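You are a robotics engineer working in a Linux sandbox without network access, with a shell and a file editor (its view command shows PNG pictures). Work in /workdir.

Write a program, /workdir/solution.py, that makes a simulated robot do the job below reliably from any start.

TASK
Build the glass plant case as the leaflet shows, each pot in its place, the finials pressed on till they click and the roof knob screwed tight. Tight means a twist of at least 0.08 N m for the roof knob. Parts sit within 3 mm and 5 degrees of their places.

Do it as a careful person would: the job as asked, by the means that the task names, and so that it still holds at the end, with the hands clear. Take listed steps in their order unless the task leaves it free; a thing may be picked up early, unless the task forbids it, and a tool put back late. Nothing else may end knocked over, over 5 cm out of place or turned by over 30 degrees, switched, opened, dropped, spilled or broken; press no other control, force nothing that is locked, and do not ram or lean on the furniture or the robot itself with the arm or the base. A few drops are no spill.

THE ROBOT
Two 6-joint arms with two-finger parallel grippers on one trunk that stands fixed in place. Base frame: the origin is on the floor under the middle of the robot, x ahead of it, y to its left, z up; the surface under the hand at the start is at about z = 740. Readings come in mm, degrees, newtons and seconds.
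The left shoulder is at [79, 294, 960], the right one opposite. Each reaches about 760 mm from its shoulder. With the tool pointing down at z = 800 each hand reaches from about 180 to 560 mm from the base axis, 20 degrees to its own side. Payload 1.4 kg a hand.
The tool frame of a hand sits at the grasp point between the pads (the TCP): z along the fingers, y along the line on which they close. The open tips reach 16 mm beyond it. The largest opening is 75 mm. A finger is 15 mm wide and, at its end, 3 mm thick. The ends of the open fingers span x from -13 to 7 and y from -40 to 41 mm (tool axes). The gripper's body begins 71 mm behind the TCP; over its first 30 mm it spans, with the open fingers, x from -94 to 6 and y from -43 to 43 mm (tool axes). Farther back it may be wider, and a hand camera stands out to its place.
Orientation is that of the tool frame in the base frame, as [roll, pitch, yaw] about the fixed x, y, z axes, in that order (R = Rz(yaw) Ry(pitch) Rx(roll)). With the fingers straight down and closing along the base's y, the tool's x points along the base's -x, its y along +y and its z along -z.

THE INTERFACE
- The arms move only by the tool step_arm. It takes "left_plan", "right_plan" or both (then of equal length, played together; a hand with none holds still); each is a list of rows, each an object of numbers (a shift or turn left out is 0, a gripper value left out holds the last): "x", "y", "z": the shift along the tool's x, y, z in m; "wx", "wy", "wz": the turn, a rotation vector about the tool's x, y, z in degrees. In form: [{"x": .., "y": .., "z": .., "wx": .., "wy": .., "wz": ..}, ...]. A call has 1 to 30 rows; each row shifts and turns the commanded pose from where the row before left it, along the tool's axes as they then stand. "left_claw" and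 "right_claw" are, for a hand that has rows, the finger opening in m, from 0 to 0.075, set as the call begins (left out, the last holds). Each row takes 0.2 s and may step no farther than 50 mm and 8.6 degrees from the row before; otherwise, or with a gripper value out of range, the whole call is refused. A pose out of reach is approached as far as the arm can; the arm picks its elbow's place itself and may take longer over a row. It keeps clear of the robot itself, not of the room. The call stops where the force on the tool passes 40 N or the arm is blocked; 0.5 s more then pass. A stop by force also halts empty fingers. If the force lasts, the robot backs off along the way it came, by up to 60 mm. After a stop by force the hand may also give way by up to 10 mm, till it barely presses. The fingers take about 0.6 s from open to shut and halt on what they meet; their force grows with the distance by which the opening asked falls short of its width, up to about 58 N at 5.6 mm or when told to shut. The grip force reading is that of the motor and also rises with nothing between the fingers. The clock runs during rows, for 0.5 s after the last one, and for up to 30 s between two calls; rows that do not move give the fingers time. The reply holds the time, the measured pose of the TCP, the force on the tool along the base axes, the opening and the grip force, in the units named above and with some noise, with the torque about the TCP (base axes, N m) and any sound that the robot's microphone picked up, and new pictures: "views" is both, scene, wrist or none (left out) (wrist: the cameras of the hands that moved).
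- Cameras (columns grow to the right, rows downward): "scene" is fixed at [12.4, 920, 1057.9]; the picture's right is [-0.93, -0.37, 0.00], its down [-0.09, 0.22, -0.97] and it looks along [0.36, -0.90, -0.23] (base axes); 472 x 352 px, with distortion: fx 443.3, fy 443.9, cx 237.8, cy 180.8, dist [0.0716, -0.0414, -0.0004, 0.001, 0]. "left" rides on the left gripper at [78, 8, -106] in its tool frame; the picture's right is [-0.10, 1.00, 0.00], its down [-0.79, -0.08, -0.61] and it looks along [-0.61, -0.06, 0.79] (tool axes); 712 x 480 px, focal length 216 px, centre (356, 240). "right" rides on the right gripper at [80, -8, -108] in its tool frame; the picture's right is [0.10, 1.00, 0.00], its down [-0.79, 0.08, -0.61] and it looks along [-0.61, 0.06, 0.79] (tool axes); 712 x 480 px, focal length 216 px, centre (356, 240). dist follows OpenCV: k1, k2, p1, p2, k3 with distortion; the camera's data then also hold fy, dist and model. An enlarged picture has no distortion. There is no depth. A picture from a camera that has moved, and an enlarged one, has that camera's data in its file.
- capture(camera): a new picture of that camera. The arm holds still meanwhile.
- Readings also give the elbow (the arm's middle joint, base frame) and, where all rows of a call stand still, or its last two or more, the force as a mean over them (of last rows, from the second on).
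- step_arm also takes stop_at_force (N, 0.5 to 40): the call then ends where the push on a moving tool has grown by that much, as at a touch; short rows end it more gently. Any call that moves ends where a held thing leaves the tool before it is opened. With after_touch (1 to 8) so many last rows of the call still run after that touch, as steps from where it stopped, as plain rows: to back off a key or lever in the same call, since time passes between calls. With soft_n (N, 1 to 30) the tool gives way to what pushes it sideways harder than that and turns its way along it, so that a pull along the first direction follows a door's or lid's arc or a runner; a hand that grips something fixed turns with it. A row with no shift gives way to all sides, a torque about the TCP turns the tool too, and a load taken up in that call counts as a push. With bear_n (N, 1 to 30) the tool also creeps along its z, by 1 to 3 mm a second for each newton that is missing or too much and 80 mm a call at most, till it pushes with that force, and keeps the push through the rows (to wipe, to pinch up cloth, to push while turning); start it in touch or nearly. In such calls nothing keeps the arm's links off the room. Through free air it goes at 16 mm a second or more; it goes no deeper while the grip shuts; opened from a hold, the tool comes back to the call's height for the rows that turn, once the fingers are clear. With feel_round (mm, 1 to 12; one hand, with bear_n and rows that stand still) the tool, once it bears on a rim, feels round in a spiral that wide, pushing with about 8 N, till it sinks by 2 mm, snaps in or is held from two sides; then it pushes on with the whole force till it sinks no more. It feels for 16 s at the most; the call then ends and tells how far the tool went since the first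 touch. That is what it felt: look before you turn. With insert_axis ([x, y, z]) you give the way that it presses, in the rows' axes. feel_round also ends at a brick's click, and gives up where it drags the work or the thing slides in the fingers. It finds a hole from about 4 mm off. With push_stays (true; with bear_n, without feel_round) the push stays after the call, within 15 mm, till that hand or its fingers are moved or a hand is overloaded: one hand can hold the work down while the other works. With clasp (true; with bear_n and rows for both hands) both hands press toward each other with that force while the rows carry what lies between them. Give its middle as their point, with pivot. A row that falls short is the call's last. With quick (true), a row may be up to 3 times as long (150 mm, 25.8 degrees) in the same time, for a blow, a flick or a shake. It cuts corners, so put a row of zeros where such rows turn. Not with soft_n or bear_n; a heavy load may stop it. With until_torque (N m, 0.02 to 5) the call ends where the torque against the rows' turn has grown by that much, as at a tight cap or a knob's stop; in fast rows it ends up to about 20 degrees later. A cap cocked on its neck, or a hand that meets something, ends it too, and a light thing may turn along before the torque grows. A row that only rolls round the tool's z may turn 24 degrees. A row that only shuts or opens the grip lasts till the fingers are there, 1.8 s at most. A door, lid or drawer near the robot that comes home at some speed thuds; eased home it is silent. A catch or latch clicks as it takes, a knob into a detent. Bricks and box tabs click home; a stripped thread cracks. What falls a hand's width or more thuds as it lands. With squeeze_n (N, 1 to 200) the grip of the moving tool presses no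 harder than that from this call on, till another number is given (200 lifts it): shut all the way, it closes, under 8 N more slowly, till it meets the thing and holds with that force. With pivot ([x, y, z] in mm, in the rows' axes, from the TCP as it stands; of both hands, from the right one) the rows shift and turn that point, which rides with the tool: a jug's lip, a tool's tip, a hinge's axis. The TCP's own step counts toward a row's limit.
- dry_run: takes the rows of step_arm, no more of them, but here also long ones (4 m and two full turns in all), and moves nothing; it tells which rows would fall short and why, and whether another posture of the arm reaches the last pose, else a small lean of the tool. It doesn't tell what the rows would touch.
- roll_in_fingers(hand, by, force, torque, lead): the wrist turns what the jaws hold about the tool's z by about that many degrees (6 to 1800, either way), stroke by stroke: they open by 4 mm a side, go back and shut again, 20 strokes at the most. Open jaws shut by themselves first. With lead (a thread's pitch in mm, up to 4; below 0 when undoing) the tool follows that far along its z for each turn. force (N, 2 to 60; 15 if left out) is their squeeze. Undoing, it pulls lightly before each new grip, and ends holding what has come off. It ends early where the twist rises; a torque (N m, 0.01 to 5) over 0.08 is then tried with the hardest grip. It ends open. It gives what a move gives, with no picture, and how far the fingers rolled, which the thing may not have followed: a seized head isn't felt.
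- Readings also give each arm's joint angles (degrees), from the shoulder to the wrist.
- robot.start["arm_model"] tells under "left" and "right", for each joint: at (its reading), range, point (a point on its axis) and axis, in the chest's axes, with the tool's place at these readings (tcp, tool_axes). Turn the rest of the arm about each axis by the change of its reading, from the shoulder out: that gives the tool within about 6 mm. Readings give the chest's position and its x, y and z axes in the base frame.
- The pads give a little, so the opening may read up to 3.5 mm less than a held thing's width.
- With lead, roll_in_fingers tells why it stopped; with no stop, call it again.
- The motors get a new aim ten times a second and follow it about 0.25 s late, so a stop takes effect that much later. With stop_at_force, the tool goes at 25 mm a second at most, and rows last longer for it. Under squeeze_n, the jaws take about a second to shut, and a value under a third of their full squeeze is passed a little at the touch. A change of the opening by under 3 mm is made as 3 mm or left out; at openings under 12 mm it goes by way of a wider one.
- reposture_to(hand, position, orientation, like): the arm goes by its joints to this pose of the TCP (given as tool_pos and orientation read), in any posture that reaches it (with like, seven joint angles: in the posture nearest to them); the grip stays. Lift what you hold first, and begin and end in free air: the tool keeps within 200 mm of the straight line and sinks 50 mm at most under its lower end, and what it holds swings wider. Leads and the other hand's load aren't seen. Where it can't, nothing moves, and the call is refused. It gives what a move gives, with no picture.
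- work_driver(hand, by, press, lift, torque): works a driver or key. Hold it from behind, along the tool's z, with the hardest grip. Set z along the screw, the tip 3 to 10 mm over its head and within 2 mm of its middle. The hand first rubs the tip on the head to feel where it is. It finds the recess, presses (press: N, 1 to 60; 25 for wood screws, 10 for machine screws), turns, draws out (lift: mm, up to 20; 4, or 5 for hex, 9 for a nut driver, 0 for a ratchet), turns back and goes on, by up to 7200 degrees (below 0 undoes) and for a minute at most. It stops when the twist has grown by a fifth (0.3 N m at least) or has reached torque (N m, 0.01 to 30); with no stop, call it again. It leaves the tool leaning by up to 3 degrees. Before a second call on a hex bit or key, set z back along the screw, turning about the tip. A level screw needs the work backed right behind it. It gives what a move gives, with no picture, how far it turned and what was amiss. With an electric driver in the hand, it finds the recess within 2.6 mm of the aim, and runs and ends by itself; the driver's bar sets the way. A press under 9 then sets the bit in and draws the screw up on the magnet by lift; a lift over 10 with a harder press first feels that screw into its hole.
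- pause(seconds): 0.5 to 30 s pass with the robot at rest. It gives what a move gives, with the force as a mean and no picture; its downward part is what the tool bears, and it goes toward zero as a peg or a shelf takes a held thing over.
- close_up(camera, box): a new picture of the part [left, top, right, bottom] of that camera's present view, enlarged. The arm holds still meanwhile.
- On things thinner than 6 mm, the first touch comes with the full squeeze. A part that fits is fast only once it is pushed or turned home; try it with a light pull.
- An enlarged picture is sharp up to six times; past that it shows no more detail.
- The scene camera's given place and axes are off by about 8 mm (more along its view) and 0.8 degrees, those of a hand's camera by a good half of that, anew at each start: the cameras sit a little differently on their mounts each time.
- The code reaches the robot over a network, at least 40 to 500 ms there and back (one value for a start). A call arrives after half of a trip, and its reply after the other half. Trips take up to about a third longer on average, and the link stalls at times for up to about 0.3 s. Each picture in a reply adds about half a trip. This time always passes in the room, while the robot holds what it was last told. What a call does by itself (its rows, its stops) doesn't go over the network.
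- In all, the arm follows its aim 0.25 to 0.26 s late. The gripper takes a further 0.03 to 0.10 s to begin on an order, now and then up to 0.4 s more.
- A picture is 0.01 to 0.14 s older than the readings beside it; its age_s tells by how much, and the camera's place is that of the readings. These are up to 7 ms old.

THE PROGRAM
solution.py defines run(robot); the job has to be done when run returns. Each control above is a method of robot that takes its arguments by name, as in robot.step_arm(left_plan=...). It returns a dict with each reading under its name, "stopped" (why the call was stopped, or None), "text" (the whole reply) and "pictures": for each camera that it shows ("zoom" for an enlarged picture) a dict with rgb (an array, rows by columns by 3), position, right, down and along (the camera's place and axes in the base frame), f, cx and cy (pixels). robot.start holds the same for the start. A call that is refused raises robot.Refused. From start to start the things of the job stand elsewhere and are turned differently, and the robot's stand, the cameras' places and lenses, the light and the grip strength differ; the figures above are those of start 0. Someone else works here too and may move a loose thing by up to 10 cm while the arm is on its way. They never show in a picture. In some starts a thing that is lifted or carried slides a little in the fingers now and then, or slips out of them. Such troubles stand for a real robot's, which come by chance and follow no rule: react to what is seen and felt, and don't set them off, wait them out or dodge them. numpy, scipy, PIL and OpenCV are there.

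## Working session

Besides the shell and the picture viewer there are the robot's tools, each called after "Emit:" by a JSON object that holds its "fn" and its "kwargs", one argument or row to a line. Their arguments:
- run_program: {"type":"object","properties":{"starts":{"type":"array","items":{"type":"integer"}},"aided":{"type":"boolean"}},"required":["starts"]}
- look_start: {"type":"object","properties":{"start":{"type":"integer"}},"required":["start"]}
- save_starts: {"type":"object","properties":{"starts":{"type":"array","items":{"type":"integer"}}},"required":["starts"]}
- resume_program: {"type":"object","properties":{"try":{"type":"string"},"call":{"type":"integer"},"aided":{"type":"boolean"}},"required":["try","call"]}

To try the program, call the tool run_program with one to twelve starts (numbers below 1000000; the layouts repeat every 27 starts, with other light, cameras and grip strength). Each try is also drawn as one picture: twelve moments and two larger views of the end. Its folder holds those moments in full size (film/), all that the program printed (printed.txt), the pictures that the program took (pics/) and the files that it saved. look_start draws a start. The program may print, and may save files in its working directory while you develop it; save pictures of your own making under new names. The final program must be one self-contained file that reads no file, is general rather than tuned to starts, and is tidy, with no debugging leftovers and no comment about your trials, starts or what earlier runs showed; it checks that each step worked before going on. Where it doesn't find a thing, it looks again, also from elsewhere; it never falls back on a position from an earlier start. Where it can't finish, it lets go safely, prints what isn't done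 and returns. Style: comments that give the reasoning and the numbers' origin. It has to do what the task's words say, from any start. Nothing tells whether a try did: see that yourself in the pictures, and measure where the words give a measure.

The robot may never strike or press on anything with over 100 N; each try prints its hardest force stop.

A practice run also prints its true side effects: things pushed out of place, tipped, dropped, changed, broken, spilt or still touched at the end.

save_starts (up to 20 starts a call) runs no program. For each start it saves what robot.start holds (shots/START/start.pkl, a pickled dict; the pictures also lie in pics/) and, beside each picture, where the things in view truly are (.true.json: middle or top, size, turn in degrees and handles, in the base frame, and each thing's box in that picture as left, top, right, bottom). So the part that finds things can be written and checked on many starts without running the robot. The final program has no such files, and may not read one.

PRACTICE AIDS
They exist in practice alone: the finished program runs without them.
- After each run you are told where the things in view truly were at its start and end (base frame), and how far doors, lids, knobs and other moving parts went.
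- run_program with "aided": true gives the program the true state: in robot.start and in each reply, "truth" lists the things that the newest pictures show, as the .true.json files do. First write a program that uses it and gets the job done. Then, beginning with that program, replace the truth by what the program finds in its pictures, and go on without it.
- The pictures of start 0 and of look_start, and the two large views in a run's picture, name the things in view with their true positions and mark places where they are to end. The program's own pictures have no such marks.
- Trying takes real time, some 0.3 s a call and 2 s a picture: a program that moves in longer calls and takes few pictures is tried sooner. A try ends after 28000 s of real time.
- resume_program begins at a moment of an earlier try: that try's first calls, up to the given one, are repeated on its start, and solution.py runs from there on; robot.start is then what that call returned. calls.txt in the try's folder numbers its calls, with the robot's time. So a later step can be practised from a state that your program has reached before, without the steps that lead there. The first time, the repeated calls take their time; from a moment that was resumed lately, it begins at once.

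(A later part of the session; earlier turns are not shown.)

```bash
cd /workdir/dev/src; cat 80_job.py
```

```text
# ---------------------------------------------------------------------------------------------
# The job, in the leaflet's order
# ---------------------------------------------------------------------------------------------

class Job(Hands):
    def __init__(self, robot):
        super().__init__(robot)
        self.leg = None  # the latest one
        self.waiting = []  # parts for which room is being made
        self.front = 1  # which of the plinth's long sides faces the robot

    @contextlib.contextmanager
    def optional(self):
        """For what only makes the job easier: trouble just ends it, unless a hand is left loaded."""
        try:
            yield
        except Trouble:
            if any(map(self.carried, self.arms)):
                raise

    def make_room(self, thing):
        """Sees to it that a hand can get at a part: puts its neighbours aside, or draws it in."""
        near = sorted((other for other in self.loose() if other not in self.waiting + [thing]),
                      key=lambda other: norm(other.middle - thing.middle))[:4]
        choices = [others for count in (0, 1, 2) for others in itertools.combinations(near, count)]
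        small = thing.shape.radius < 45 and not self.frame.base
        for rake, others in itertools.product((False, True) if small else (False,), choices):
            solids = self.solids([thing, *others] + [self.frame] * rake)
            if self.rake_way(thing, solids) if rake else self.takeable(thing, solids):
                break
        else:
            return
        kept_clear, waiting = self.kept_clear, self.waiting
        try:
            self.waiting = waiting + [thing]
            self.kept_clear = kept_clear + [block(235, 110, 0, 50, -105) @ shift(*-thing.pose[:2, 3], -TABLE)]
            for other in others:
                self.carry(other, None)
            if rake:
                self.rake(thing)
        finally:
            self.kept_clear, self.waiting = kept_clear, waiting

    def rake(self, thing):
        frame = self.frame
        self.look_again(thing)
        way = self.rake_way(thing, self.solids([thing, frame]))
        if way:
            self.carry(frame, way[0])
            near = way[1] @ inverse(way[0].pose) @ frame.pose
            self.drag(frame, frame, self.slide_leg(frame, frame, near, self.solids([thing, frame]))[1])
            thing.put(shift(*raked(thing, frame.pose) - thing.middle) @ thing.pose)
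            self.carry(frame, None)
            self.look_again(thing)

    def fetch(self, thing, seat, detour, failed):
        """Looks once more where a part is, and picks it up for its next leg."""
        if thing.lost:
            self.locate(thing)
        for _ in range(3):
            self.make_room(thing)
            leg = self.plan(thing, seat, detour, failed)
            like = leg.arm.joints_for(thing.pose @ leg.grip @ shift(z=-100))
            if not self.look_again(thing.base or thing, leg.arm, like):
                break
        self.leg = leg
        self.take(thing, leg)

    def recover(self, thing, troubles):
        """After trouble with a part: gets the hand into free air and finds out how things stand."""
        leg = self.leg
        if thing.base in self.arms and leg.arm.slipped:
            thing.put(thing.pose)
            self.withdraw(leg.arm, thing.kind.back, leg.opening, 1)
            self.locate(thing, [leg.seat])
        elif thing.base in self.arms:
            if leg.seat.base:
                depth = leg.seat.entry + 12 - self.height(thing, leg.seat.pose)
                if depth > 3 and norm(thing.pose[:2, 3] - leg.seat.pose[:2, 3]) < 20:
                    leg.arm.slide(raised(leg.arm.pose, depth), stride=15)
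                self.look_again(leg.seat.base)
        elif thing.base and troubles > 1:
            self.look_again(thing.base)
            self.locate(thing, [leg.seat] if leg else [])

    def carry(self, thing, seat):
        """Brings a part to its seat, by as many legs as it takes; with no seat, out of the way."""
        self.leg = self.leg if thing.base in self.arms else None
        legs, failed, upset = 0, [], False
        while legs < 7:
            try:
                if upset:
                    upset = False
                    self.recover(thing, len(failed))
                detour = DETOUR * (1 + legs)
                if thing.base in self.arms:
                    self.leg = self.plan(thing, seat, detour, failed, self.leg)
                else:
                    self.fetch(thing, seat, detour, failed)
                if thing.base in self.arms:
                    self.set_down(thing, self.leg)
                    if self.leg.seat is seat or not seat:
                        return
                legs += 1
            except Trouble:
                failed, upset = failed + [self.leg], True
                if len(failed) > 5:
                    raise
        raise Trouble("the %s could not be brought to its place" % thing.name)

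    def clear_way(self, thing, goal, stuck):
        """Puts aside what is in a thing's way. What cannot be moved is added to `stuck`."""
        for other in self.in_the_way(thing, goal):
            if other not in stuck:
                with self.optional():
                    self.plan(other, None)
                    self.carry(other, None)
                if other in self.in_the_way(thing, goal, 5):
                    stuck.append(other)
                    return False
        return True

    def drag(self, thing, handle, leg):
        """Slides a thing over the table to the leg's seat, by a handle that is part of it."""
        arm = leg.arm
        local = self.grasp(handle, leg) @ inverse(handle.pose) @ thing.pose
        try:
            tool = leg.seat.pose @ inverse(local)
            arm.slide(tool, stride=16)
            # The soft arm trails by the friction's pull, which is made up for.
            arm.slide(shift(*np.clip(tool[:2, 3] - arm.pose[:2, 3], -25, 25)) @ arm.aimed, stride=10)
        finally:
            thing.lay(arm.pose @ local)
            arm.held_width = 0.0
            self.let_go(arm, handle)
        self.look_again(thing, arm)

    def reserve(self, site):
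        """Keeps what is put aside from where the plinth and the rack will go."""
        self.kept_clear = self.swept(self.plinth, site) + self.swept(self.rack, self.rack_site())
        self.coming = block(104, 79, 0, 190)[None] @ inverse(site)

    def site_plinth(self):
        plinth, stuck = self.plinth, [self.rack, self.stand, self.easel]
        for _ in range(8):
            leg = self.best_site(stuck)
            if not leg:
                break
            self.reserve(leg.seat.pose)
            with self.optional():
                if self.clear_way(plinth, leg.seat.pose, stuck) and not self.look_again(plinth, leg.arm):
                    self.drag(plinth, plinth, leg)
        self.reserve(plinth.pose)
        self.front = 1 if plinth.pose[0, 1] > 0 else -1

    def site_rack(self):
        """Pulls the rack by its first pane as far as is needed, and takes it back by the last."""
        rack = self.rack
        for _ in range(4):
            site, panes = self.rack_site(), self.family(rack)[1:]
            if gap(site, rack.pose)[0] < 1:
                return
            with self.optional():
                self.clear_way(rack, site, [self.plinth, self.stand, self.easel])
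                if not self.look_again(rack):
                    pane = min(panes, key=lambda pane: pane.local[1, 3])
                    cost, leg = self.slide_leg(rack, pane, site, self.solids([rack, *panes]))
                    if np.isfinite(cost):
                        self.rack_home = rack.pose if self.rack_home is None else self.rack_home
                        self.drag(rack, pane, leg)

    def gather(self):
        """Moves the parts that the case would shut in, or that lie out of reach, while there is
        room and the frame is at hand."""
        for thing in (self.frame, self.knob, *self.finials, self.roof):
            with self.optional():
                if thing.lost:
                    self.locate(thing)
                later = np.concatenate([self.solids(self.loose() + self.posts + self.panes), self.coming])
                if not self.takeable(thing, later):
                    self.carry(thing, None)

    def plant(self, colour):
        """The leaflet shows the case with a long side to the front, which is the one nearer to the
        robot: orange and blue stand at the back, orange and yellow on the left."""
        x, y = {"orange": (-36, 22), "blue": (36, 22), "yellow": (-36, -22), "white": (36, -22)}[colour]
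        seat = Seat(shift(self.front * x, self.front * y, 6), self.plinth, 14, 1.0, 6)
        pot = next(pot for pot in self.pots if colour in pot.name)
        if not self.takeable(pot, self.solids(self.loose())):
            self.site_rack()
        self.carry(pot, seat)

    def fit_next(self, things, seats):
        """Takes the part that is easiest to get at to the hardest of the free seats."""
        loose = [thing for thing in things if thing.base is not self.plinth]
        thing = min(loose, key=lambda thing: min(norm(thing.middle - (*arm.kin.base, TABLE)) for arm in self.arms))
        seat = self.hardest(thing.kind, seats)
        self.carry(thing, seat)
        return thing, seat

    def fit_pane(self, pane):
        self.site_rack()
        self.carry(pane, self.hardest(pane.kind, self.grooves[pane.kind]))

    def fit_finial(self):
        """The leaning hand that brings a finial is too soft to press it home, so it is gripped
        anew from above."""
        finial, pin = self.fit_next(self.finials, self.pins)
        failed = []
        while not self.leg.arm.clicked:
            if len(failed) > 3:
                raise Trouble("a finial did not click")
            self.leg = self.plan(finial, pin, np.inf, failed)
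            failed.append(self.leg)
            try:
                self.press_on(finial, self.leg)
            except Trouble:
                self.look_again(self.plinth)
                self.locate(finial, [pin])
                if not finial.base:
                    self.carry(finial, pin)

    def fit_knob(self):
        seat = self.seats[KNOB]
        for last_chance in (False, False, True):
            if not self.knob.base:
                self.carry(self.knob, seat)
            try:
                return self.screw_on(self.knob)
            except Trouble:
                if last_chance:
                    raise
                self.look_again(self.plinth)
                self.locate(self.knob, [seat])

    def stand_down(self):
        """Puts down what a hand still holds, and takes both hands clear."""
        for arm in sorted(self.arms, key=lambda arm: arm.parked):
            held = self.carried(arm)
            with contextlib.suppress(Trouble):
                if held:
                    self.carry(held, None)
            with contextlib.suppress(Trouble):
                if self.carried(arm):
                    self.abandon(arm, held)
                self.park(arm)

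    def abandon(self, arm, thing):
        """Lowers a part that nothing will take till it rests on what is below, and leaves it there."""
        arm.slide(raised(arm.pose, TABLE - apply(thing.pose, thing.shape.hull)[:, 2].min() - 5), stop_at_force=8)
        thing.put(thing.pose)
        self.let_go(arm, thing)

    def steps(self):
        yield "finding the parts", self.survey
        yield "bringing the plinth within reach", self.site_plinth
        yield "the grid", functools.partial(self.carry, self.grid, self.seats[GRID])
        for colour in POT_COLOURS:
            yield "the %s pot" % colour, functools.partial(self.plant, colour)
        yield "the posts", self.gather
        for _ in range(4):
            yield "the posts", functools.partial(self.fit_next, self.posts, self.sockets)
        for pane in self.panes[::-1]:  # the nearest is the handle by which the rack is moved
            yield "the panes", functools.partial(self.fit_pane, pane)
        yield "the frame", self.gather
        yield "the frame", functools.partial(self.carry, self.frame, self.seats[FRAME])
        for _ in range(4):
            yield "the finials", self.fit_finial
        yield "the roof", functools.partial(self.carry, self.roof, self.seats[ROOF])
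        yield "the knob", self.fit_knob


def run(robot):
    job = Job(robot)
    steps = list(job.steps())
    try:
        while steps:
            steps[0][1]()
            del steps[0]
    except (Trouble, robot.Refused) as trouble:
        print("Stopped, because %s. Not done: %s." % (trouble, ", ".join(dict(steps))))
    job.stand_down()
```

```bash
cd /workdir/dev/src; cat 70_plan.py
```

```text
# ---------------------------------------------------------------------------------------------
# Planning: which hand takes a part in which way, and where the plinth has to stand for that
# ---------------------------------------------------------------------------------------------

LIFT = 26  # a part is lifted straight by this much: the holders' holes are up to 20 mm deep
THREAD = 5.2  # how far the knob sinks as it is screwed on, in about six turns
DETOUR = 0.9  # the cost of putting a part down on the way; an easy hold costs about 0.3


class Seat:
    """A place for a part, on the table or in a `base`.

    entry:  how far above that place the part may first touch what guides it
    aim:    how well it has to be aimed there
    home:   a part that comes to rest lower than this is in; one that rests higher is caught
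    guides: the kinds of things in the base that tell best where the place is
    """

    def __init__(self, local, base=None, entry=0.0, aim=0.8, home=3.5, guides=()):
        self.local, self.base = local, base
        self.entry, self.aim, self.home, self.guides = entry, aim, home, guides

    @property
    def pose(self):
        return self.base.pose @ self.local if self.base else self.local


class Leg:
    """One carry: the arm, its pose in the part's frame, its opening, and the seat with the spin
    about z at which the part arrives there. `choice` is the hold's place in a table of costs."""

    def __init__(self, arm, grip, opening, seat, spin=np.eye(4), choice=None):
        self.arm, self.grip, self.opening = arm, grip, opening
        self.seat, self.spin, self.choice = seat, spin, choice


def raked(thing, frames):
    """Where the middle of a small part ends when the frame that lies round it is moved there."""
    inside = np.clip(place_of(inverse(frames), thing.middle), (-57, -32, 0), (57, 32, 40))
    return (frames[..., :3, :3] @ inside[..., None])[..., 0] + frames[..., :3, 3]


class Planner(Survey):
    def __init__(self, robot):
        super().__init__(robot)
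        plinth = self.plinth
        self.kept_clear = []  # solids over the ways of the plinth and the rack
        self.coming = np.zeros((0, PLANES, 4))  # the room that the finished case will take
        self.rack_home = None  # where the rack stood before it was pulled
        self.rng = np.random.default_rng(0)
        self.sockets = [Seat(shift(x, y, 7), plinth, 17, home=6) for x, y in SOCKETS]
        # A pane has to pass the posts' pins, which end 131 mm above the plinth's top.
        groove = functools.partial(Seat, base=plinth, entry=131, home=5, guides=(PLINTH, POST))
        self.grooves = {LONG_PANE: [groove(shift(0, y, 24)) for y in (55, -55)],
                        SHORT_PANE: [groove(flat_pose(x, 0, 24, 90)) for x in (80, -80)]}
        self.pins = [Seat(shift(x, y, 144), plinth, 11, home=6, guides=(FRAME, POST)) for x, y in SOCKETS]
        self.seats = {GRID: Seat(shift(z=6), plinth, 18, 1.1),
                      FRAME: Seat(shift(z=134), plinth, 21, 1.0, guides=(POST,)),
                      ROOF: Seat(shift(z=137), plinth, 29, 1.1, 3, (FRAME,)),
                      KNOB: Seat(shift(z=199.5 + THREAD), plinth, 3, 0.6, 1.3, (ROOF,))}
        slots = [Seat(pane.local, self.rack, 20, home=6) for pane in self.panes]
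        holes = [Seat(post.local, self.stand, 17, home=6) for post in self.posts]
        self.holes = {POST: holes + self.sockets, SHORT_PANE: slots[:2], LONG_PANE: slots[2:]}

    def ease(self, kind, poses, rise, solids=None):
        """Costs [pose, arm, spin, grip] of holding a thing at these poses: for joints near their
        limits, a leaning hand and, if solids are given, little room and a blocked view."""
        poses = np.reshape(poses, (-1, 4, 4))
        spins = kind.spins if lean_of(poses[0]) < 45 else kind.spins[:1]
        tools = poses[:, None, None] @ spins[:, None] @ kind.grips
        path = np.array([tools, tools @ shift(z=-kind.back), raised(tools, rise)])
        costs = []
        for arm in self.arms:
            q = arm.joints_for(path)
            slack = arm.kin.slack(q).min(0)
            cost = np.where(slack > 1.5, np.exp(-np.abs(slack) / 7), np.inf) + ((180 - lean_of(tools)) / 90) ** 2
            cost[..., kind.exact:] += 0.15
            cost[..., kind.askew] += 0.6
            for opening in np.unique(kind.openings) if solids is not None else ():
                some = np.isfinite(cost) & (kind.openings == opening)
                if some.any():
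                    room = self.clearance(arm, q[:, some], opening, solids).reshape(3, -1).min(0)
                    cost[some] += np.where(room > -1, 0.9 * np.exp(-np.abs(room + 1) / 4), np.inf)
                    eyes = place_of(path[1][some], arm.model.given_mount[:3, 3])
                    cost[some] += np.mean([hidden(solids, point, eyes, -1)
                                           for point in apply(poses[0], thinned(kind.shape.hull, 7))], 0)
            costs.append(cost)
        return np.stack(costs, 1)

    def takeable(self, thing, solids):
        return np.isfinite(self.ease(thing.kind, thing.pose, LIFT, solids)).any()

    def loose(self):
        """The parts that lie on the table by themselves."""
        return [thing for thing in self.things
                if len(thing.kind.grips) and not (thing.base or thing.lost or thing is self.plinth)]

    def is_free(self, seat):
        return all(norm(thing.pose[:3, 3] - seat.pose[:3, 3]) > 5 for thing in self.things)

    def ground(self, without=()):
        """The things on the table as plain boxes."""
        return [thing.shape.bounds @ inverse(thing.pose) for thing in self.things
                if not (thing in without or thing.base or thing.lost)]

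    def spots(self, thing):
        """Free seats where a part may be put down and taken anew. Room that is kept clear is only
        used if there is no other."""
        if thing.kind in self.holes:
            return [seat for seat in self.holes[thing.kind] if self.is_free(seat)]
        x, y, yaw = self.rng.uniform((200, -560, 0), (680, 600, 360), (16000, 3)).T
        yaw[::2] = 90 * np.round(yaw[::2] / 90)  # a large part fits best along the table's edge
        poses = flat_pose(x, y, TABLE, yaw) @ thing.kind.stances[0]
        poses = poses[norm(poses[:, :2, 3] - thing.pose[:2, 3], axis=1) > 15]
        for avoided in (self.ground([thing]), self.kept_clear):
            free = poses
            for point in (thing.shape.middle, *self.rng.permutation(thing.shape.filling)):
                points = place_of(free, point) * [1, 1, 0] + [0, 0, TABLE + 5]
                free = free[(depth_outside(np.array(avoided), points) > 12) & (self.on_mat(points) > 3)]
            poses = free if len(free) > 2 or avoided is not self.kept_clear else poses
        return [Seat(pose, aim=4, home=6) for pose in poses[:200]]

    def plan(self, thing, seat, detour=DETOUR, failed=(), held=None):
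        """The next leg towards the seat: straight there, or to a spot where it can be taken in a
        better way or by the other hand. Without a seat, just to any free spot. The legs that have
        `failed` blur the costs, so that they are not tried over and over. `held` is the leg under way."""
        kind, now = thing.kind, self.solids([thing])
        later = now if seat else np.concatenate([now, self.coming])

        def costs_at(seat, solids=now):
            costs = self.ease(kind, seat.pose, max(seat.entry + 12, LIFT), solids)[0]
            if seat is self.seats[KNOB]:  # the hand has to go on turning from there
                costs = costs + 0.15 * sum(np.isinf(np.roll(costs, spins, 1)) for spins in range(1, 11))
            for leg in filter(None, failed):
                costs[leg.choice[0], :, leg.choice[2]] += 0.15
            return costs + self.rng.uniform(0, 0.15 * len(failed), costs.shape)

        if held:
            here = np.full((2, kind.fold, len(kind.grips)), np.inf)
            here[held.choice] = 0
        else:
            here = costs_at(Seat(thing.pose))
        start, best = here.min(1), (np.inf,)
        if seat:
            there = costs_at(seat)
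            there[..., kind.exact:] = np.inf
            end = there.min(1)
            best = ((start + end).min(), seat, there)

        def by_way_of(costs):
            hold = costs.min(-2)
            onward = (hold + end).min((-2, -1)) if seat else hold.min((-2, -1))
            # Where no single stop will do, one that gets the part into easy reach is a step ahead.
            return (start + hold).min((-2, -1)) + np.minimum(onward, hold.min((-2, -1)) + 6) + detour

        if not seat or best[0] > start.min() + end.min() + detour:
            spots = self.spots(thing)
            rough = [by_way_of(self.ease(kind, spot.pose, LIFT)[0]) for spot in spots]
            for count, index in enumerate(np.argsort(rough)[:60]):
                costs = costs_at(spots[index], later)
                best = min(best, (by_way_of(costs), spots[index], costs), key=lambda way: way[0])
                if count >= 8 and best[0] < 5:
                    break
        if not np.isfinite(best[0]):
            raise Trouble("no hand can carry the %s" % thing.name)
        _, seat, there = best
        arm, grip = np.unravel_index((start + there.min(1)).argmin(), start.shape)
        first, last = here[arm, :, grip].argmin(), there[arm, :, grip].argmin()
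        return Leg(self.arms[arm], kind.spins[first] @ kind.grips[grip], kind.openings[grip], seat,
                   kind.spins[last] @ inverse(kind.spins[first]), (arm, first, grip))

    def hardest(self, kind, seats):
        """Of the free seats the one that is hardest to reach: it goes first, while there is room."""
        seats = [seat for seat in seats if self.is_free(seat)]
        costs = self.ease(kind, [seat.pose for seat in seats], seats[0].entry + 12)
        arm = self.ease(kind, [thing.pose for thing in self.things if thing.kind is kind and thing.base is not self.plinth],
                        LIFT).min((0, 2, 3)).argmin()
        return seats[costs[:, arm, :, :kind.exact].min((1, 2)).argmax()]

    def turnable(self, arm, tools, knob):
        q = arm.joints_for(tools)
        return (arm.kin.slack(q) > 2) & (self.clearance(arm, q, 40, self.solids([knob])) > 1)

    def stroke(self, knob):
        """The arm and the tool poses for the longest clockwise turn of the knob. The fingers are
        44 mm off the wrist's axis, so turning takes reach, of which a leaning hand has more. They
        hold deep, since the knob will sink."""
        ways = []
        for arm, lean in itertools.product(self.arms, (0, 15, 30)):
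            grip = pinches((0, 0, 18 - THREAD), 7, (lean,))[0] @ shift(x=3)
            tools = knob.pose @ turn(Z_AXIS, -np.arange(0, 540, 6)) @ grip
            fine = self.turnable(arm, tools, knob) & self.turnable(arm, tools @ shift(z=-KNOB.back), knob)
            for first in np.flatnonzero(fine[:60]):
                count = np.logical_and.accumulate(fine[first:first + 26]).sum()
                ways.append((6 * count - 2 * lean, arm, tools[first:first + count]))
        if not ways:
            raise Trouble("no hand can turn the knob")
        return max(ways, key=lambda way: way[0])[1:]

    def slide_leg(self, thing, handle, goal, solids):
        """The cost and the leg for sliding a thing to a goal by a handle that is part of it."""
        kind, poses = handle.kind, between(thing.pose, goal, np.linspace(0, 1, 3)) @ inverse(thing.pose) @ handle.pose
        costs = sum(self.ease(kind, pose, 0, solids)[0] for pose in poses)
        arm, spin, grip = np.unravel_index(costs.argmin(), costs.shape)
        return costs.min(), Leg(self.arms[arm], kind.spins[spin] @ kind.grips[grip], kind.openings[grip], Seat(goal))

    def rake_way(self, thing, solids):
        """How the frame may serve to draw in a small part that lies out of reach: the seat at
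        which it is laid round the part and the one to which it is pulled, or None."""
        base = min((arm.kin.base for arm in self.arms), key=lambda base: norm(thing.middle[:2] - base))
        yaw, x, y, aside, pull = combinations(range(0, 180, 15), (-43, 0, 43), (-21, 0, 21), range(-30, 31, 15), (60, 90))
        far = flat_pose(*thing.middle[:2], TABLE, yaw) @ shift(-x, -y)
        way = turn(Z_AXIS, bearing(base - thing.middle[:2]) + aside)[:, :3, 0] * pull[:, None]
        near = shift(*way.T) @ far
        drawn = norm(raked(thing, near)[:, :2] - base, axis=1)
        fits = drawn < 660
        for part in np.linspace(0, 1.2, 7):
            points = apply(shift(*part * way[fits].T) @ far[fits], rectangle(92, 67, 5, 8)[:, :3])
            fits[fits] = depth_outside(solids[1:], points).min(1, initial=99) > 9
        for index in np.flatnonzero(fits)[np.argsort(norm(far[fits, :2, 3] - base, axis=1))[:10]]:
            frame = Thing("frame", FRAME, far[index])
            if self.slide_leg(frame, frame, near[index], solids)[0] < 4:
                return Seat(far[index], entry=2 * (thing.middle[2] - TABLE), aim=3, home=6), near[index]
        return None

    def rack_site(self):
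        """Where the rack has to stand for the farthest pane in it, and to free the pots behind it;
        with the last pane it goes back. The wrist lies in the plane of a pane that the hand grips,
        so no lean of the hand helps with one that is out of reach."""
        now, family = self.rack.pose, self.family(self.rack)
        home = now if self.rack_home is None else self.rack_home
        pane = max(family[1:], key=lambda pane: pane.local[1, 3])
        pulls = np.arange(0, 200, 8)
        # A pull may end 14 mm short, since the pane rocks in its slot and the arm gives.
        sites, ends = (np.concatenate([[now], home @ shift(y=-ways)]) for ways in (pulls, np.maximum(pulls - 14, 0)))
        groove = self.hardest(pane.kind, self.grooves[pane.kind])
        there = np.minimum(self.ease(pane.kind, groove.pose, groove.entry + 12).min(2), 2)
        costs = (np.maximum(self.ease(pane.kind, ends @ pane.local, LIFT).min(2), 0.22) + there).min((1, 2))
        costs += gap(home, sites)[0] / (500 if family[2:] else 60) + 0.2 * (np.arange(len(sites)) > 0)
        rack = np.concatenate([thing.shape.solids @ inverse(thing.pose) for thing in family]) @ now
        behind = [pot for pot in self.loose() if pot.kind is POT and place_of(inverse(home), pot.middle)[1] > 50]
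        for index in np.argsort(costs):
            if all(self.takeable(pot, np.concatenate([self.FIXED, rack @ inverse(ends[index])])) for pot in behind):
                return sites[index]
        return sites[costs.argmin()]

    def swept(self, thing, goal):
        return list(thing.shape.bounds @ inverse(between(thing.pose, goal, np.linspace(0, 1, 8))))

    def in_the_way(self, thing, goal, room=10):
        solids = np.array(self.swept(thing, goal))
        others = [other for other in self.things if not (other is thing or other.base or other.lost)]
        return [other for other in others
                if depth_outside(solids, apply(other.pose, other.shape.filling) * [1, 1, 0] + [0, 0, TABLE + 5]).min() < room]

    def site_costs(self, sites):
        """How hard the building is with the plinth at each of these poses."""
        total = np.zeros(len(sites))
        jobs = [(POST, self.sockets), *self.grooves.items(), (FINIAL, self.pins)]
        for kind, seats in jobs + [(kind, [self.seats[kind]]) for kind in (FRAME, ROOF, KNOB)]:
            # Panes can't be handed over, and posts only by way of a socket.
            holder = {POST: self.stand, LONG_PANE: self.rack, SHORT_PANE: self.rack}.get(kind)
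            extra = np.zeros(2)
            if holder:
                extra[np.argmax([norm(holder.middle[:2] - arm.kin.base) for arm in self.arms])] = 1 if kind is POST else 9
            for seat in seats:
                costs = self.ease(kind.sparse, sites @ seat.local, seat.entry + 12).min((2, 3))
                # A seat that is only just in reach may turn out not to be.
                total += np.minimum((costs + 3 * np.maximum(costs - 0.4, 0) + extra).min(1), 9)
        return total

    def best_site(self, stuck):
        """Where the plinth should stand, and the leg that drags it there (None if it does).
        Things in the way can be put aside, except those that are `stuck`."""
        plinth, now = self.plinth, self.plinth.pose
        x, y, spin = combinations(range(280, 470, 20), range(-60, 260, 24), range(-36, 37, 12))
        sites = flat_pose(x, y, TABLE, yaw_of(now) + spin)
        holders = self.swept(self.rack, self.rack_site())
        holders += [thing.shape.bounds @ inverse(thing.pose) for thing in (self.stand, self.easel)]
        points = apply(sites, plinth.shape.filling[plinth.shape.filling[:, 2] < 5] + (0, 0, 5))
        room, inside = depth_outside(np.array(holders), points).min(1), self.on_mat(points).min(1)

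        # Pulled by a wall, the plinth swings round like a trailer; its weight bears about 100 mm
        # from its middle. A hold will do if that swing is about the wanted one.
        holds = (PLINTH.spins[:, None] @ PLINTH.grips).reshape(-1, 4, 4)
        held = place_of(holds, (0, 0, 7))
        lever, way = held @ now[:3, :3].T, apply(sites, held) - apply(now, held)
        before, length = wrapped(bearing(lever) - bearing(way)), norm(lever[:, :2], axis=1)
        decay = np.exp(-norm(way, axis=2) * length / (length ** 2 + 100 ** 2))
        swing = 2 * np.degrees(np.arctan(np.tan(np.radians(before) / 2) * decay)) - before
        awkward = ((swing - spin[:, None]) / 8) ** 2 + (before / 110) ** 4

        keep = (room > 12) & (inside > -22) & (awkward.min(1) < 1.5)  # the table has a rim beyond the mat
        sites, awkward = sites[keep], awkward[keep]
        costs = (self.site_costs(sites) + gap(now, sites)[0] / 250 + np.exp(-room[keep] / 20)
                 + np.maximum(-inside[keep], 0) / 30)
        best = (self.site_costs(now[None])[0] - 0.7, None)
        here = self.ease(PLINTH, now, 0, self.solids([plinth]))[0].reshape(2, -1)
        for index in np.argsort(costs)[:40]:
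            site = sites[index]
            others = self.in_the_way(plinth, site)
            cost = costs[index] + sum(np.inf if other in stuck else 0.3 + other.shape.radius / 100
                                      for other in others)
            if cost < best[0]:
                there = self.ease(PLINTH, site, 0, self.solids([plinth] + others))[0].reshape(2, -1)
                hold = here + there + awkward[index]
                arm, grip = np.unravel_index(hold.argmin(), hold.shape)
                leg = Leg(self.arms[arm], holds[grip], PLINTH.openings[0], Seat(site))
                best = min(best, (cost + hold.min() / 2, leg), key=lambda way: way[0])
        return best[1]
```

```bash
cd /workdir/dev/src; cat 65_survey.py 35_kinds.py
```

```text
# ---------------------------------------------------------------------------------------------
# Finding the things
# ---------------------------------------------------------------------------------------------

def table_doubt(T, view, slid, unsure=1.3, spun=None):
    """How a thing may be off: slid over the table by so many mm and spun by so many degrees, and
    seen from a camera whose pose is good to about `unsure` mm and 0.3 times as many degrees."""
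    spun = 0.7 * slid if spun is None else spun
    return np.hstack([doubt_about(T, shift(*T[:3, 3]), [slid, slid, 0.7, 0, 0, spun]),
                      doubt_about(T, view.pose, unsure * np.array([1, 1, 1, 0.3, 0.3, 0.3]))])


def as_one(things):
    return Group([(thing.shape, inverse(things[0].pose) @ thing.pose) for thing in things])


class Survey(Bench):
    # Tool places (x, y, heading, tilt) from which the left hand sees its half of the table.
    SWEEP = ((300, 95, -25, 0), (370, 100, -20, 30), (300, 330, 0, 0), (400, 310, 0, 30),
             (290, 480, 15, 10), (380, 470, 0, 30))

    def __init__(self, robot):
        super().__init__(robot)
        self.calibration = Calibration({arm.hand: arm.model for arm in self.arms})
        self.mat = None
        self.eyes = []  # from where it has looked in vain
        self.plinth = self.add("plinth", PLINTH)
        self.rack, self.stand = self.add("pane rack", RACK), self.add("post stand", STAND)
        self.easel, self.frame = self.add("leaflet", EASEL), self.add("frame", FRAME)
        self.roof, self.grid = self.add("roof", ROOF), self.add("grid", GRID)
        self.knob = self.add("knob", KNOB)
        self.pots = [self.add("pot", POT) for _ in range(4)]
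        self.finials = [self.add("finial", FINIAL) for _ in range(4)]
        self.posts = [self.add("post", POST, shift(x, 0, 5), self.stand) for x in (-69, -23, 23, 69)]
        self.panes = [self.add("pane", SHORT_PANE if y < 0 else LONG_PANE, shift(0, y, 5), self.rack)
                      for y in SLOTS]

    def sight_fingers(self, arm):
        """The fingers are a known shape at a known place in the tool frame: they tell how the
        camera truly sits."""
        for opening in (25, 75):
            arm.set_fingers(opening)
            view = View(arm.picture((236, 160, 476, 322)), arm.model.mount())
            doubt = doubt_about(np.eye(4), view.pose, ArmModel.SPREAD[ArmModel.MOUNT])
            fit = fit_pose(finger_shape(arm.width), np.eye(4), doubt, [view])
            if fit.good():
                self.calibration.add_fingers(arm.hand, view, fit)
        self.calibration.solve()

    def first_sight(self, arm):
        """Finds the plinth while the arm's readings may still be 6 degrees off."""
        shape = PLINTH.shape
        for y, tilt in ((40, 12), (130, 25), (-60, 12), (220, 15), (-30, 30)):
            self.travel(arm, pointing((310, y + 30 * arm.side, 990), -25 * arm.side, tilt))
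            view = arm.view()
            search = Search([view], 9, (450, 50), (330, 420))
            guesses = search.places(plan_edges(shape, np.eye(4)), range(0, 180, 5), 12)
            fits = [fit_pose(shape, T, table_doubt(T, view, 4, 8), [view]) for T in guesses]
            for fit in sorted(fits, key=lambda fit: -fit.share):
                if not fit.good(0.6, 200):
                    continue
                # The top frame has nearly the same outline, only lower.
                T = raised(fit.pose, 7)
                if fit.share > fit_pose(FRAME.shape, T, table_doubt(T, view, 8, 8), [view]).share:
                    return view, fit
        raise Trouble("the plinth was not found")

    def calibrate(self, arm):
        """Looks at the plinth from postures as unlike as may be, and fits the arm's errors, till
        the pictures come out as foreseen."""
        plinth = self.plinth
        self.sight_fingers(arm)
        view, fit = self.first_sight(arm)
        if not plinth.lost and abs(wrapped(yaw_of(fit.pose) - yaw_of(plinth.pose))) > 90:
            T = fit.pose @ turn(Z_AXIS, 180)
            fit = fit_pose(plinth.shape, T, table_doubt(T, view, 4, 8), [view], rough=False)
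        used, foreseen = [], 0
        while len(used) < 12:
            if fit.good(0.55, 100):
                foreseen = foreseen + 1 if gap(fit.pose, plinth.pose)[0] < 4 else 0
                self.calibration.add_sighting(arm.hand, arm.q, view, fit)
                self.calibration.solve()
                plinth.put(self.calibration.plinth)
            used.append(arm.q)
            if len(used) >= 6 and foreseen >= 2:
                return
            tools, _, cost = self.viewpoints(arm, plinth.middle, 290, [plinth])
            unlike = norm((arm.joints_for(tools)[:, None] - used) * [1, 1, 1, 1, 1.5, 0.6], axis=2).min(1)
            self.travel(arm, *tools[np.argsort(cost - unlike / 40)])
            view = arm.view(plinth.middle, 135)
            for unsure in (3, 7, 14):
                fit = fit_pose(plinth.shape, plinth.pose, table_doubt(plinth.pose, view, 1, unsure), [view])
                if fit.good(0.55, 100):
                    break
        raise Trouble("the %s arm's pictures do not agree with its readings" % arm.hand)

    def sweep(self, arm):
        arm.set_fingers(0)
        views = []
        for x, y, heading, tilt in self.SWEEP:
            self.travel(arm, pointing((x, y * arm.side, 1005), heading * arm.side, tilt))
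            views.append(arm.view(box=(166, 4, 546, 260)))  # the part above the fingers
        return views

    def look_at(self, point, radius, without=(), arms=None, like=None):
        """A picture of a point from a good place, not far from the posture `like` if one is given,
        and not from where it has looked in vain."""
        options = []
        for arm in arms or self.arms:
            tools, eyes, cost = self.viewpoints(arm, point, max(240, 150 + radius), without)
            way = norm((arm.joints_for(tools) - (arm.q if like is None else like)) * self.PACE, axis=1)
            cost += way / 700 + 0.2 * arm.parked + sum(np.exp(-norm(eyes - eye, axis=1) / 90) for eye in self.eyes)
            if len(cost):
                options.append((cost.min(), arm.side, arm, tools[np.argsort(cost)]))
        if not options:
            raise Trouble("there is no place to look from")
        _, _, arm, tools = min(options)
        self.travel(arm, *tools)
        return arm.view(point, radius)

    def on_mat(self, points):
        """How far points lie inside the mat's outline."""
        corners = self.mat
        inwards = unit((np.roll(corners, -1, 0) - corners) @ [[0, 1], [-1, 0]])
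        return (points[..., :2] @ inwards.T - (corners * inwards).sum(1)).min(-1)

    def judge(self, thing, guess, views, spun):
        """Fits a thing in the two views that should show most of it. Gives a merit (true ones
        reach 0.6 to 0.95), the pose and the colour within its outline."""
        family = self.family(thing) if thing is self.stand else [thing]  # the stand is dark, its posts white
        shape, blockers = as_one(family), self.blockers(family)
        views = [view.behind(blockers) for view in views if view.shows(apply(guess, thing.shape.hull)).any()]
        views.sort(key=lambda view: -len(visible_edges(thing.shape, guess, view))
                   * (view.f / norm(view.eye - guess[:3, 3])) ** 1.5)
        fits = [fit_pose(shape, guess, table_doubt(guess, view, 4, spun=spun), [view]) for view in views[:2]]
        if not fits:
            return 0.0, guess, None
        merit = np.mean([max(fit.share * min(fit.count / 20, 1) - 0.008 * fit.surprise ** 2, 0) for fit in fits])
        colour = None
        if thing.kind.fold == 24:
            inside, outside = outline_colours(thing.shape, fits[0].pose, views[0])
            colour = np.median(inside, 0) if len(inside) else np.zeros(3)
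            if thing.kind.brass:
                merit *= np.clip(1.5 - 5 * norm(colour - BRASS), 0.3, 1)
        return merit, fits[0].pose, colour

    def guesses(self, thing, search, stances, count):
        """Where the search's views may show such a thing, best first."""
        kind, guesses = thing.kind, [(0.0, NOWHERE, None)]
        others = self.solids()[len(self.FIXED + self.barred):]
        liking = (self.on_mat(search.cells) > -75) & (depth_outside(others, search.cells + (0, 0, 12)) > 5)
        if kind.brass:
            liking = liking * (np.clip(search.brass(9), 0, 0.15) + 0.02)
        step = int(np.clip(300 / thing.shape.radius, 2, 15))  # so that no edge is skipped by over 5 mm
        for stance in stances:
            lopsided = lean_of(stance) > 45 or self.family(thing)[1:]
            yaws = range(0, 360 if lopsided else 360 // kind.fold, step)
            if kind is EASEL:  # it faces the robot from behind the work
                liking &= (search.cells[..., 0] > self.plinth.pose[0, 3] + 70)
                liking &= (search.cells[..., 0] < self.mat[:, 0].min() + 540)
                yaws = range(-30, 31, step)
            for T in search.places(plan_edges(as_one(self.family(thing)), stance), yaws, count, liking):
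                guesses.append(self.judge(thing, T @ stance, search.views, step))
        # The yellow pot passes for brass, but two things can't share a place.
        guesses = [guess for guess in guesses
                   if kind is EASEL or depth_outside(others, apply(guess[1], thing.shape.hull)).min() > -5]
        return sorted(guesses, key=lambda guess: -guess[0])

    def find(self, things, search, stances):
        """Finds those of these alike things that are lost. A doubtful guess gets a close look."""
        missing = [thing for thing in things if thing.lost]
        kind, vain = things[0].kind, []
        for merit, pose, colour in self.guesses(missing[0], search, stances, 5 + len(missing) * (8 if kind.brass else 3)):
            middle = place_of(pose, kind.shape.middle)
            if not missing or merit < 0.3 or len(vain) > 3:
                break
            if any(norm(middle - other) < 14 for other in vain + [thing.middle for thing in self.things]):
                continue
            if merit < 0.7 and kind is not EASEL:
                view = self.look_at(middle, kind.shape.radius + 55).behind(self.blockers())
                closer = Search([view], 4, middle[:2], [kind.shape.radius + 30] * 2)
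                merit, pose, colour = self.guesses(missing[0], closer, stances, 4)[0]
            if merit > 0.45:
                missing[0].colour = colour
                missing.pop(0).lay(pose)
            else:
                vain.append(middle)
        return not missing

    def look_for(self, things, near, stances=None, spots=99):
        """Looks where the things were, from two sides, and then all over the mat."""
        low, high = self.mat.min(0), self.mat.max(0)
        grid = combinations(np.arange(low[0] + 70, 790, 170), np.linspace(low[1] + 70, high[1] - 70, 6)).T
        self.eyes = []
        for x, y in ([near[:2]] * 2 + sorted(grid, key=lambda spot: norm(spot - near[:2])))[:spots]:
            try:
                view = self.look_at(np.array([x, y, TABLE + 10]), 110 + things[0].shape.radius)
                search = Search([view.behind(self.blockers())], 5, (x, y), (260, 260))
                if self.find(things, search, stances or things[0].kind.stances):
                    self.eyes = []
                    return True
                self.eyes = [view.eye]
            except Trouble:
                continue
        return False

    def survey(self):
        # Nothing of the kit stands higher than the posts, except the leaflet at the back.
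        self.barred = [box(0, 2000, -2000, 2000, 0, 900), box(600, 2000, -2000, 2000, 0, 1100)]
        for arm in self.arms:
            self.calibrate(arm)
        search = Search([view.behind(self.blockers()) for arm in self.arms[::-1] for view in self.sweep(arm)])
        self.mat = search.mat()
        for things in ([self.rack], [self.stand], [self.easel], [self.frame], [self.roof], [self.grid],
                       self.pots, [self.knob], self.finials):
            usual = things[0].kind.stances[:1]
            if not self.find(things, search, usual) and things[0] is not self.easel:
                known = [thing.middle for thing in things if not thing.lost] or [self.plinth.middle]
                # A finial or the knob may be hidden for now, and is looked for again in its turn.
                if not self.look_for(things, np.mean(known, 0), usual) and not things[0].kind.brass:
                    raise Trouble("a %s was not found" % things[0].name)
        self.name_pots()
        # Other work lies beside the mat, none of it higher than a pot.
        across = np.concatenate([self.mat[:, 1]] + [apply(thing.pose, thing.shape.hull)[:, 1] + side
                                                    for thing in self.things if not thing.lost for side in (20, -20)])
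        self.barred = [box(0, 2000, across.max() + 25, 2000, 0, TABLE + 70),
                       box(0, 2000, across.min() - 25, -2000, 0, TABLE + 70)]

    def name_pots(self):
        """Shares out the four colours so that they fit best, which a colour cast does not upset."""
        names = min(itertools.permutations(POT_COLOURS), key=lambda names: sum(
            norm(pot.colour - POT_COLOURS[name]) ** 2 for pot, name in zip(self.pots, names)))
        for pot, name in zip(self.pots, names):
            pot.name = name + " pot"


def pinches(point, below, tilts, headings=(0,)):
    """Tool poses that pinch a point, with the lowest corner of the fingertips `below` mm under it."""
    heading, tilt = combinations(headings, tilts)
    t = np.radians(tilt)
    return pointing(point, heading, tilt, back=15.5 - (below - 6.2 * np.abs(np.sin(t))) / np.cos(t))


class Kind:
    """How things of one shape are found and held.

    fold:    how many times the shape repeats round its z
    width:   what is between the fingers
    back:    from how far off the fingers come, to start clear of it
    grips:   tool poses in its frame with which it can be set in its place
    rough:   further grips, only good for bringing it to a better spot or, if askew, for turning it
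    stances: how it may lie on the table, the usual way first
    """

    def __init__(self, shape, fold, width=0, back=0, grips=(), rough=(), stances=(np.eye(4),), brass=False):
        self.shape, self.fold, self.width, self.back = shape, fold, width, back
        self.spins = turn(Z_AXIS, np.arange(fold) * 360 / fold)
        self.exact = sum(map(len, grips))
        self.grips = np.concatenate([np.zeros((0, 4, 4)), *grips, *rough])
        self.openings = max(width, 6) + np.where(np.arange(len(self.grips)) < self.exact, 14, 28)
        self.askew = np.abs(np.abs(self.grips[:, 2, 1]) - 0.55) < 0.3
        self.stances, self.brass = stances, brass

    @property
    def sparse(self):
        """The same with fewer ways to hold it, for quick estimates."""
        other = copy.copy(self)
        other.spins, other.grips = thinned(self.spins, 12), self.grips[:self.exact]
        other.askew = self.askew[:self.exact]
        return other


def lying(shape, radius):
    """The stance of a thing on its side, with its top towards +x."""
    return shift(-shape.middle[2], 0, radius) @ turn(Y_AXIS, 90)


def finial_kind():
    """A finial lies on its side and ends upright, so the hand's two tilts add up to a right angle.
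    It is held at the top of its collar, which keeps the fingertips off the frame."""
    shape = turned_shape([(7.3, 0), (7.3, 12.9), (4.5, 16), (6.4, 20.1), (6.2, 21.7), (1, 29)])
    stance = lying(shape, 7.3)
    collar, middle = apply(stance, [(0, 0, 11.5), (0, 0, 7)])
    grips = [pinches(collar, 5.3, (0, -15, -31)), pinches(collar, 5.3, (45, 50), (180,))]
    tilts = (-30, -15, 0, 20, 35, 46, 52)
    rough = [pinches(middle, 5, tilts, np.add.outer((0, 180), (0, 25, -25, 50, -50)).ravel())]
    # End on, the pads must cover its point with their lowest corner.
    rough += [turn(Z_AXIS, heading) @ shift(x=0.08 * np.array(tilts)) @ pinches((0, 0, 7.3), 5.5, tilts)
              for heading in (72, 90, 108, 252, 270, 288)]
    grips, rough = ([inverse(stance) @ grip for grip in some] for some in (grips, rough))
    grips.append(pinches((0, 0, 10), 6.5, (-15, 0, 15, 30)))
    return Kind(shape, 24, 14.6, 30, grips, rough, (stance, np.eye(4)), brass=True)


TILTS = (-30, -15, 0, 15, 30, 44)  # beyond these, the camera or the wrist would touch the table
PLINTH = Kind(plinth_shape(), 2, 26.9, 24,
              [pinches((x, 59.5, 17), 7, TILTS[1:5], (0, 180)) for x in range(-56, 57, 14)]
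              + [pinches((84.5, y, 17), 7, TILTS[1:5], (90, 270)) for y in range(-32, 33, 16)])
GRID = Kind(grid_shape(), 2, 5.6, 30, [pinches((0, y, 27), 10, np.arange(-30, 46, 7.5), (90,)) for y in (0, -6)])
POT = Kind(pot_shape(), 24, 38, 52, [pinches((0, 0, 33.5), 7, (-15, 0, 15, 30))],
           [pinches((0, 0, 33.5), 8, (40, 48, 54, 59))])
# With its camera over a post the hand could not see the post's foot, so it leans little that way.
POST = Kind(post_shape(), 4, 16, 62, [pointing((0, 0, 112), 0, (-12, 0, 12, 24, 36, 46, 56))])
# A pane is held deep, since the arm can't point down far out when it is high up. At other tilts
# than these, the fingers or the camera would meet a post.
LONG_PANE = Kind(pane_shape(75.5), 2, 3, 62, [pointing((-4, 0, 74), 0, (13, 19, 25, 30))])
SHORT_PANE = Kind(pane_shape(50.5), 2, 3, 62, [pointing((-4, 0, 74), 0, (23, 27))])
FRAME = Kind(frame_shape(), 2, 24.1, 22,
             [pinches((0, 55, 5), 3.5, TILTS, (0, 180)), pinches((80, 0, 5), 3.5, TILTS, (90, 270))])
ROOF = Kind(roof_shape(), 2, 20, 34, [pinches((0, 0, 56), 6, TILTS, (0, 90))],
            [pinches((0, 0, 56), 6, (52, 58, 63), (0, 45, 90, 135))])
FINIAL = finial_kind()
KNOB = Kind(turned_shape([(7, 0), (7, 9.3), (13, 13.4), (13, 22.3), (11.5, 24.6), (1, 29.4)]), 24, 26, 32,
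            [pinches((0, 0, 18), 8, (15, 30, 40))], [pinches((0, 0, 18), 8, (0, 47, 52, 55))], brass=True)
STAND, RACK = Kind(stand_shape(), 2), Kind(rack_shape(), 1)
EASEL = Kind(easel_shape(), 1)

# Shares of red, green and blue in the pictures.
BRASS = (0.51, 0.37, 0.12)
POT_COLOURS = {"orange": (0.58, 0.28, 0.14), "blue": (0.19, 0.32, 0.49),
               "yellow": (0.50, 0.39, 0.11), "white": (0.35, 0.34, 0.31)}
```

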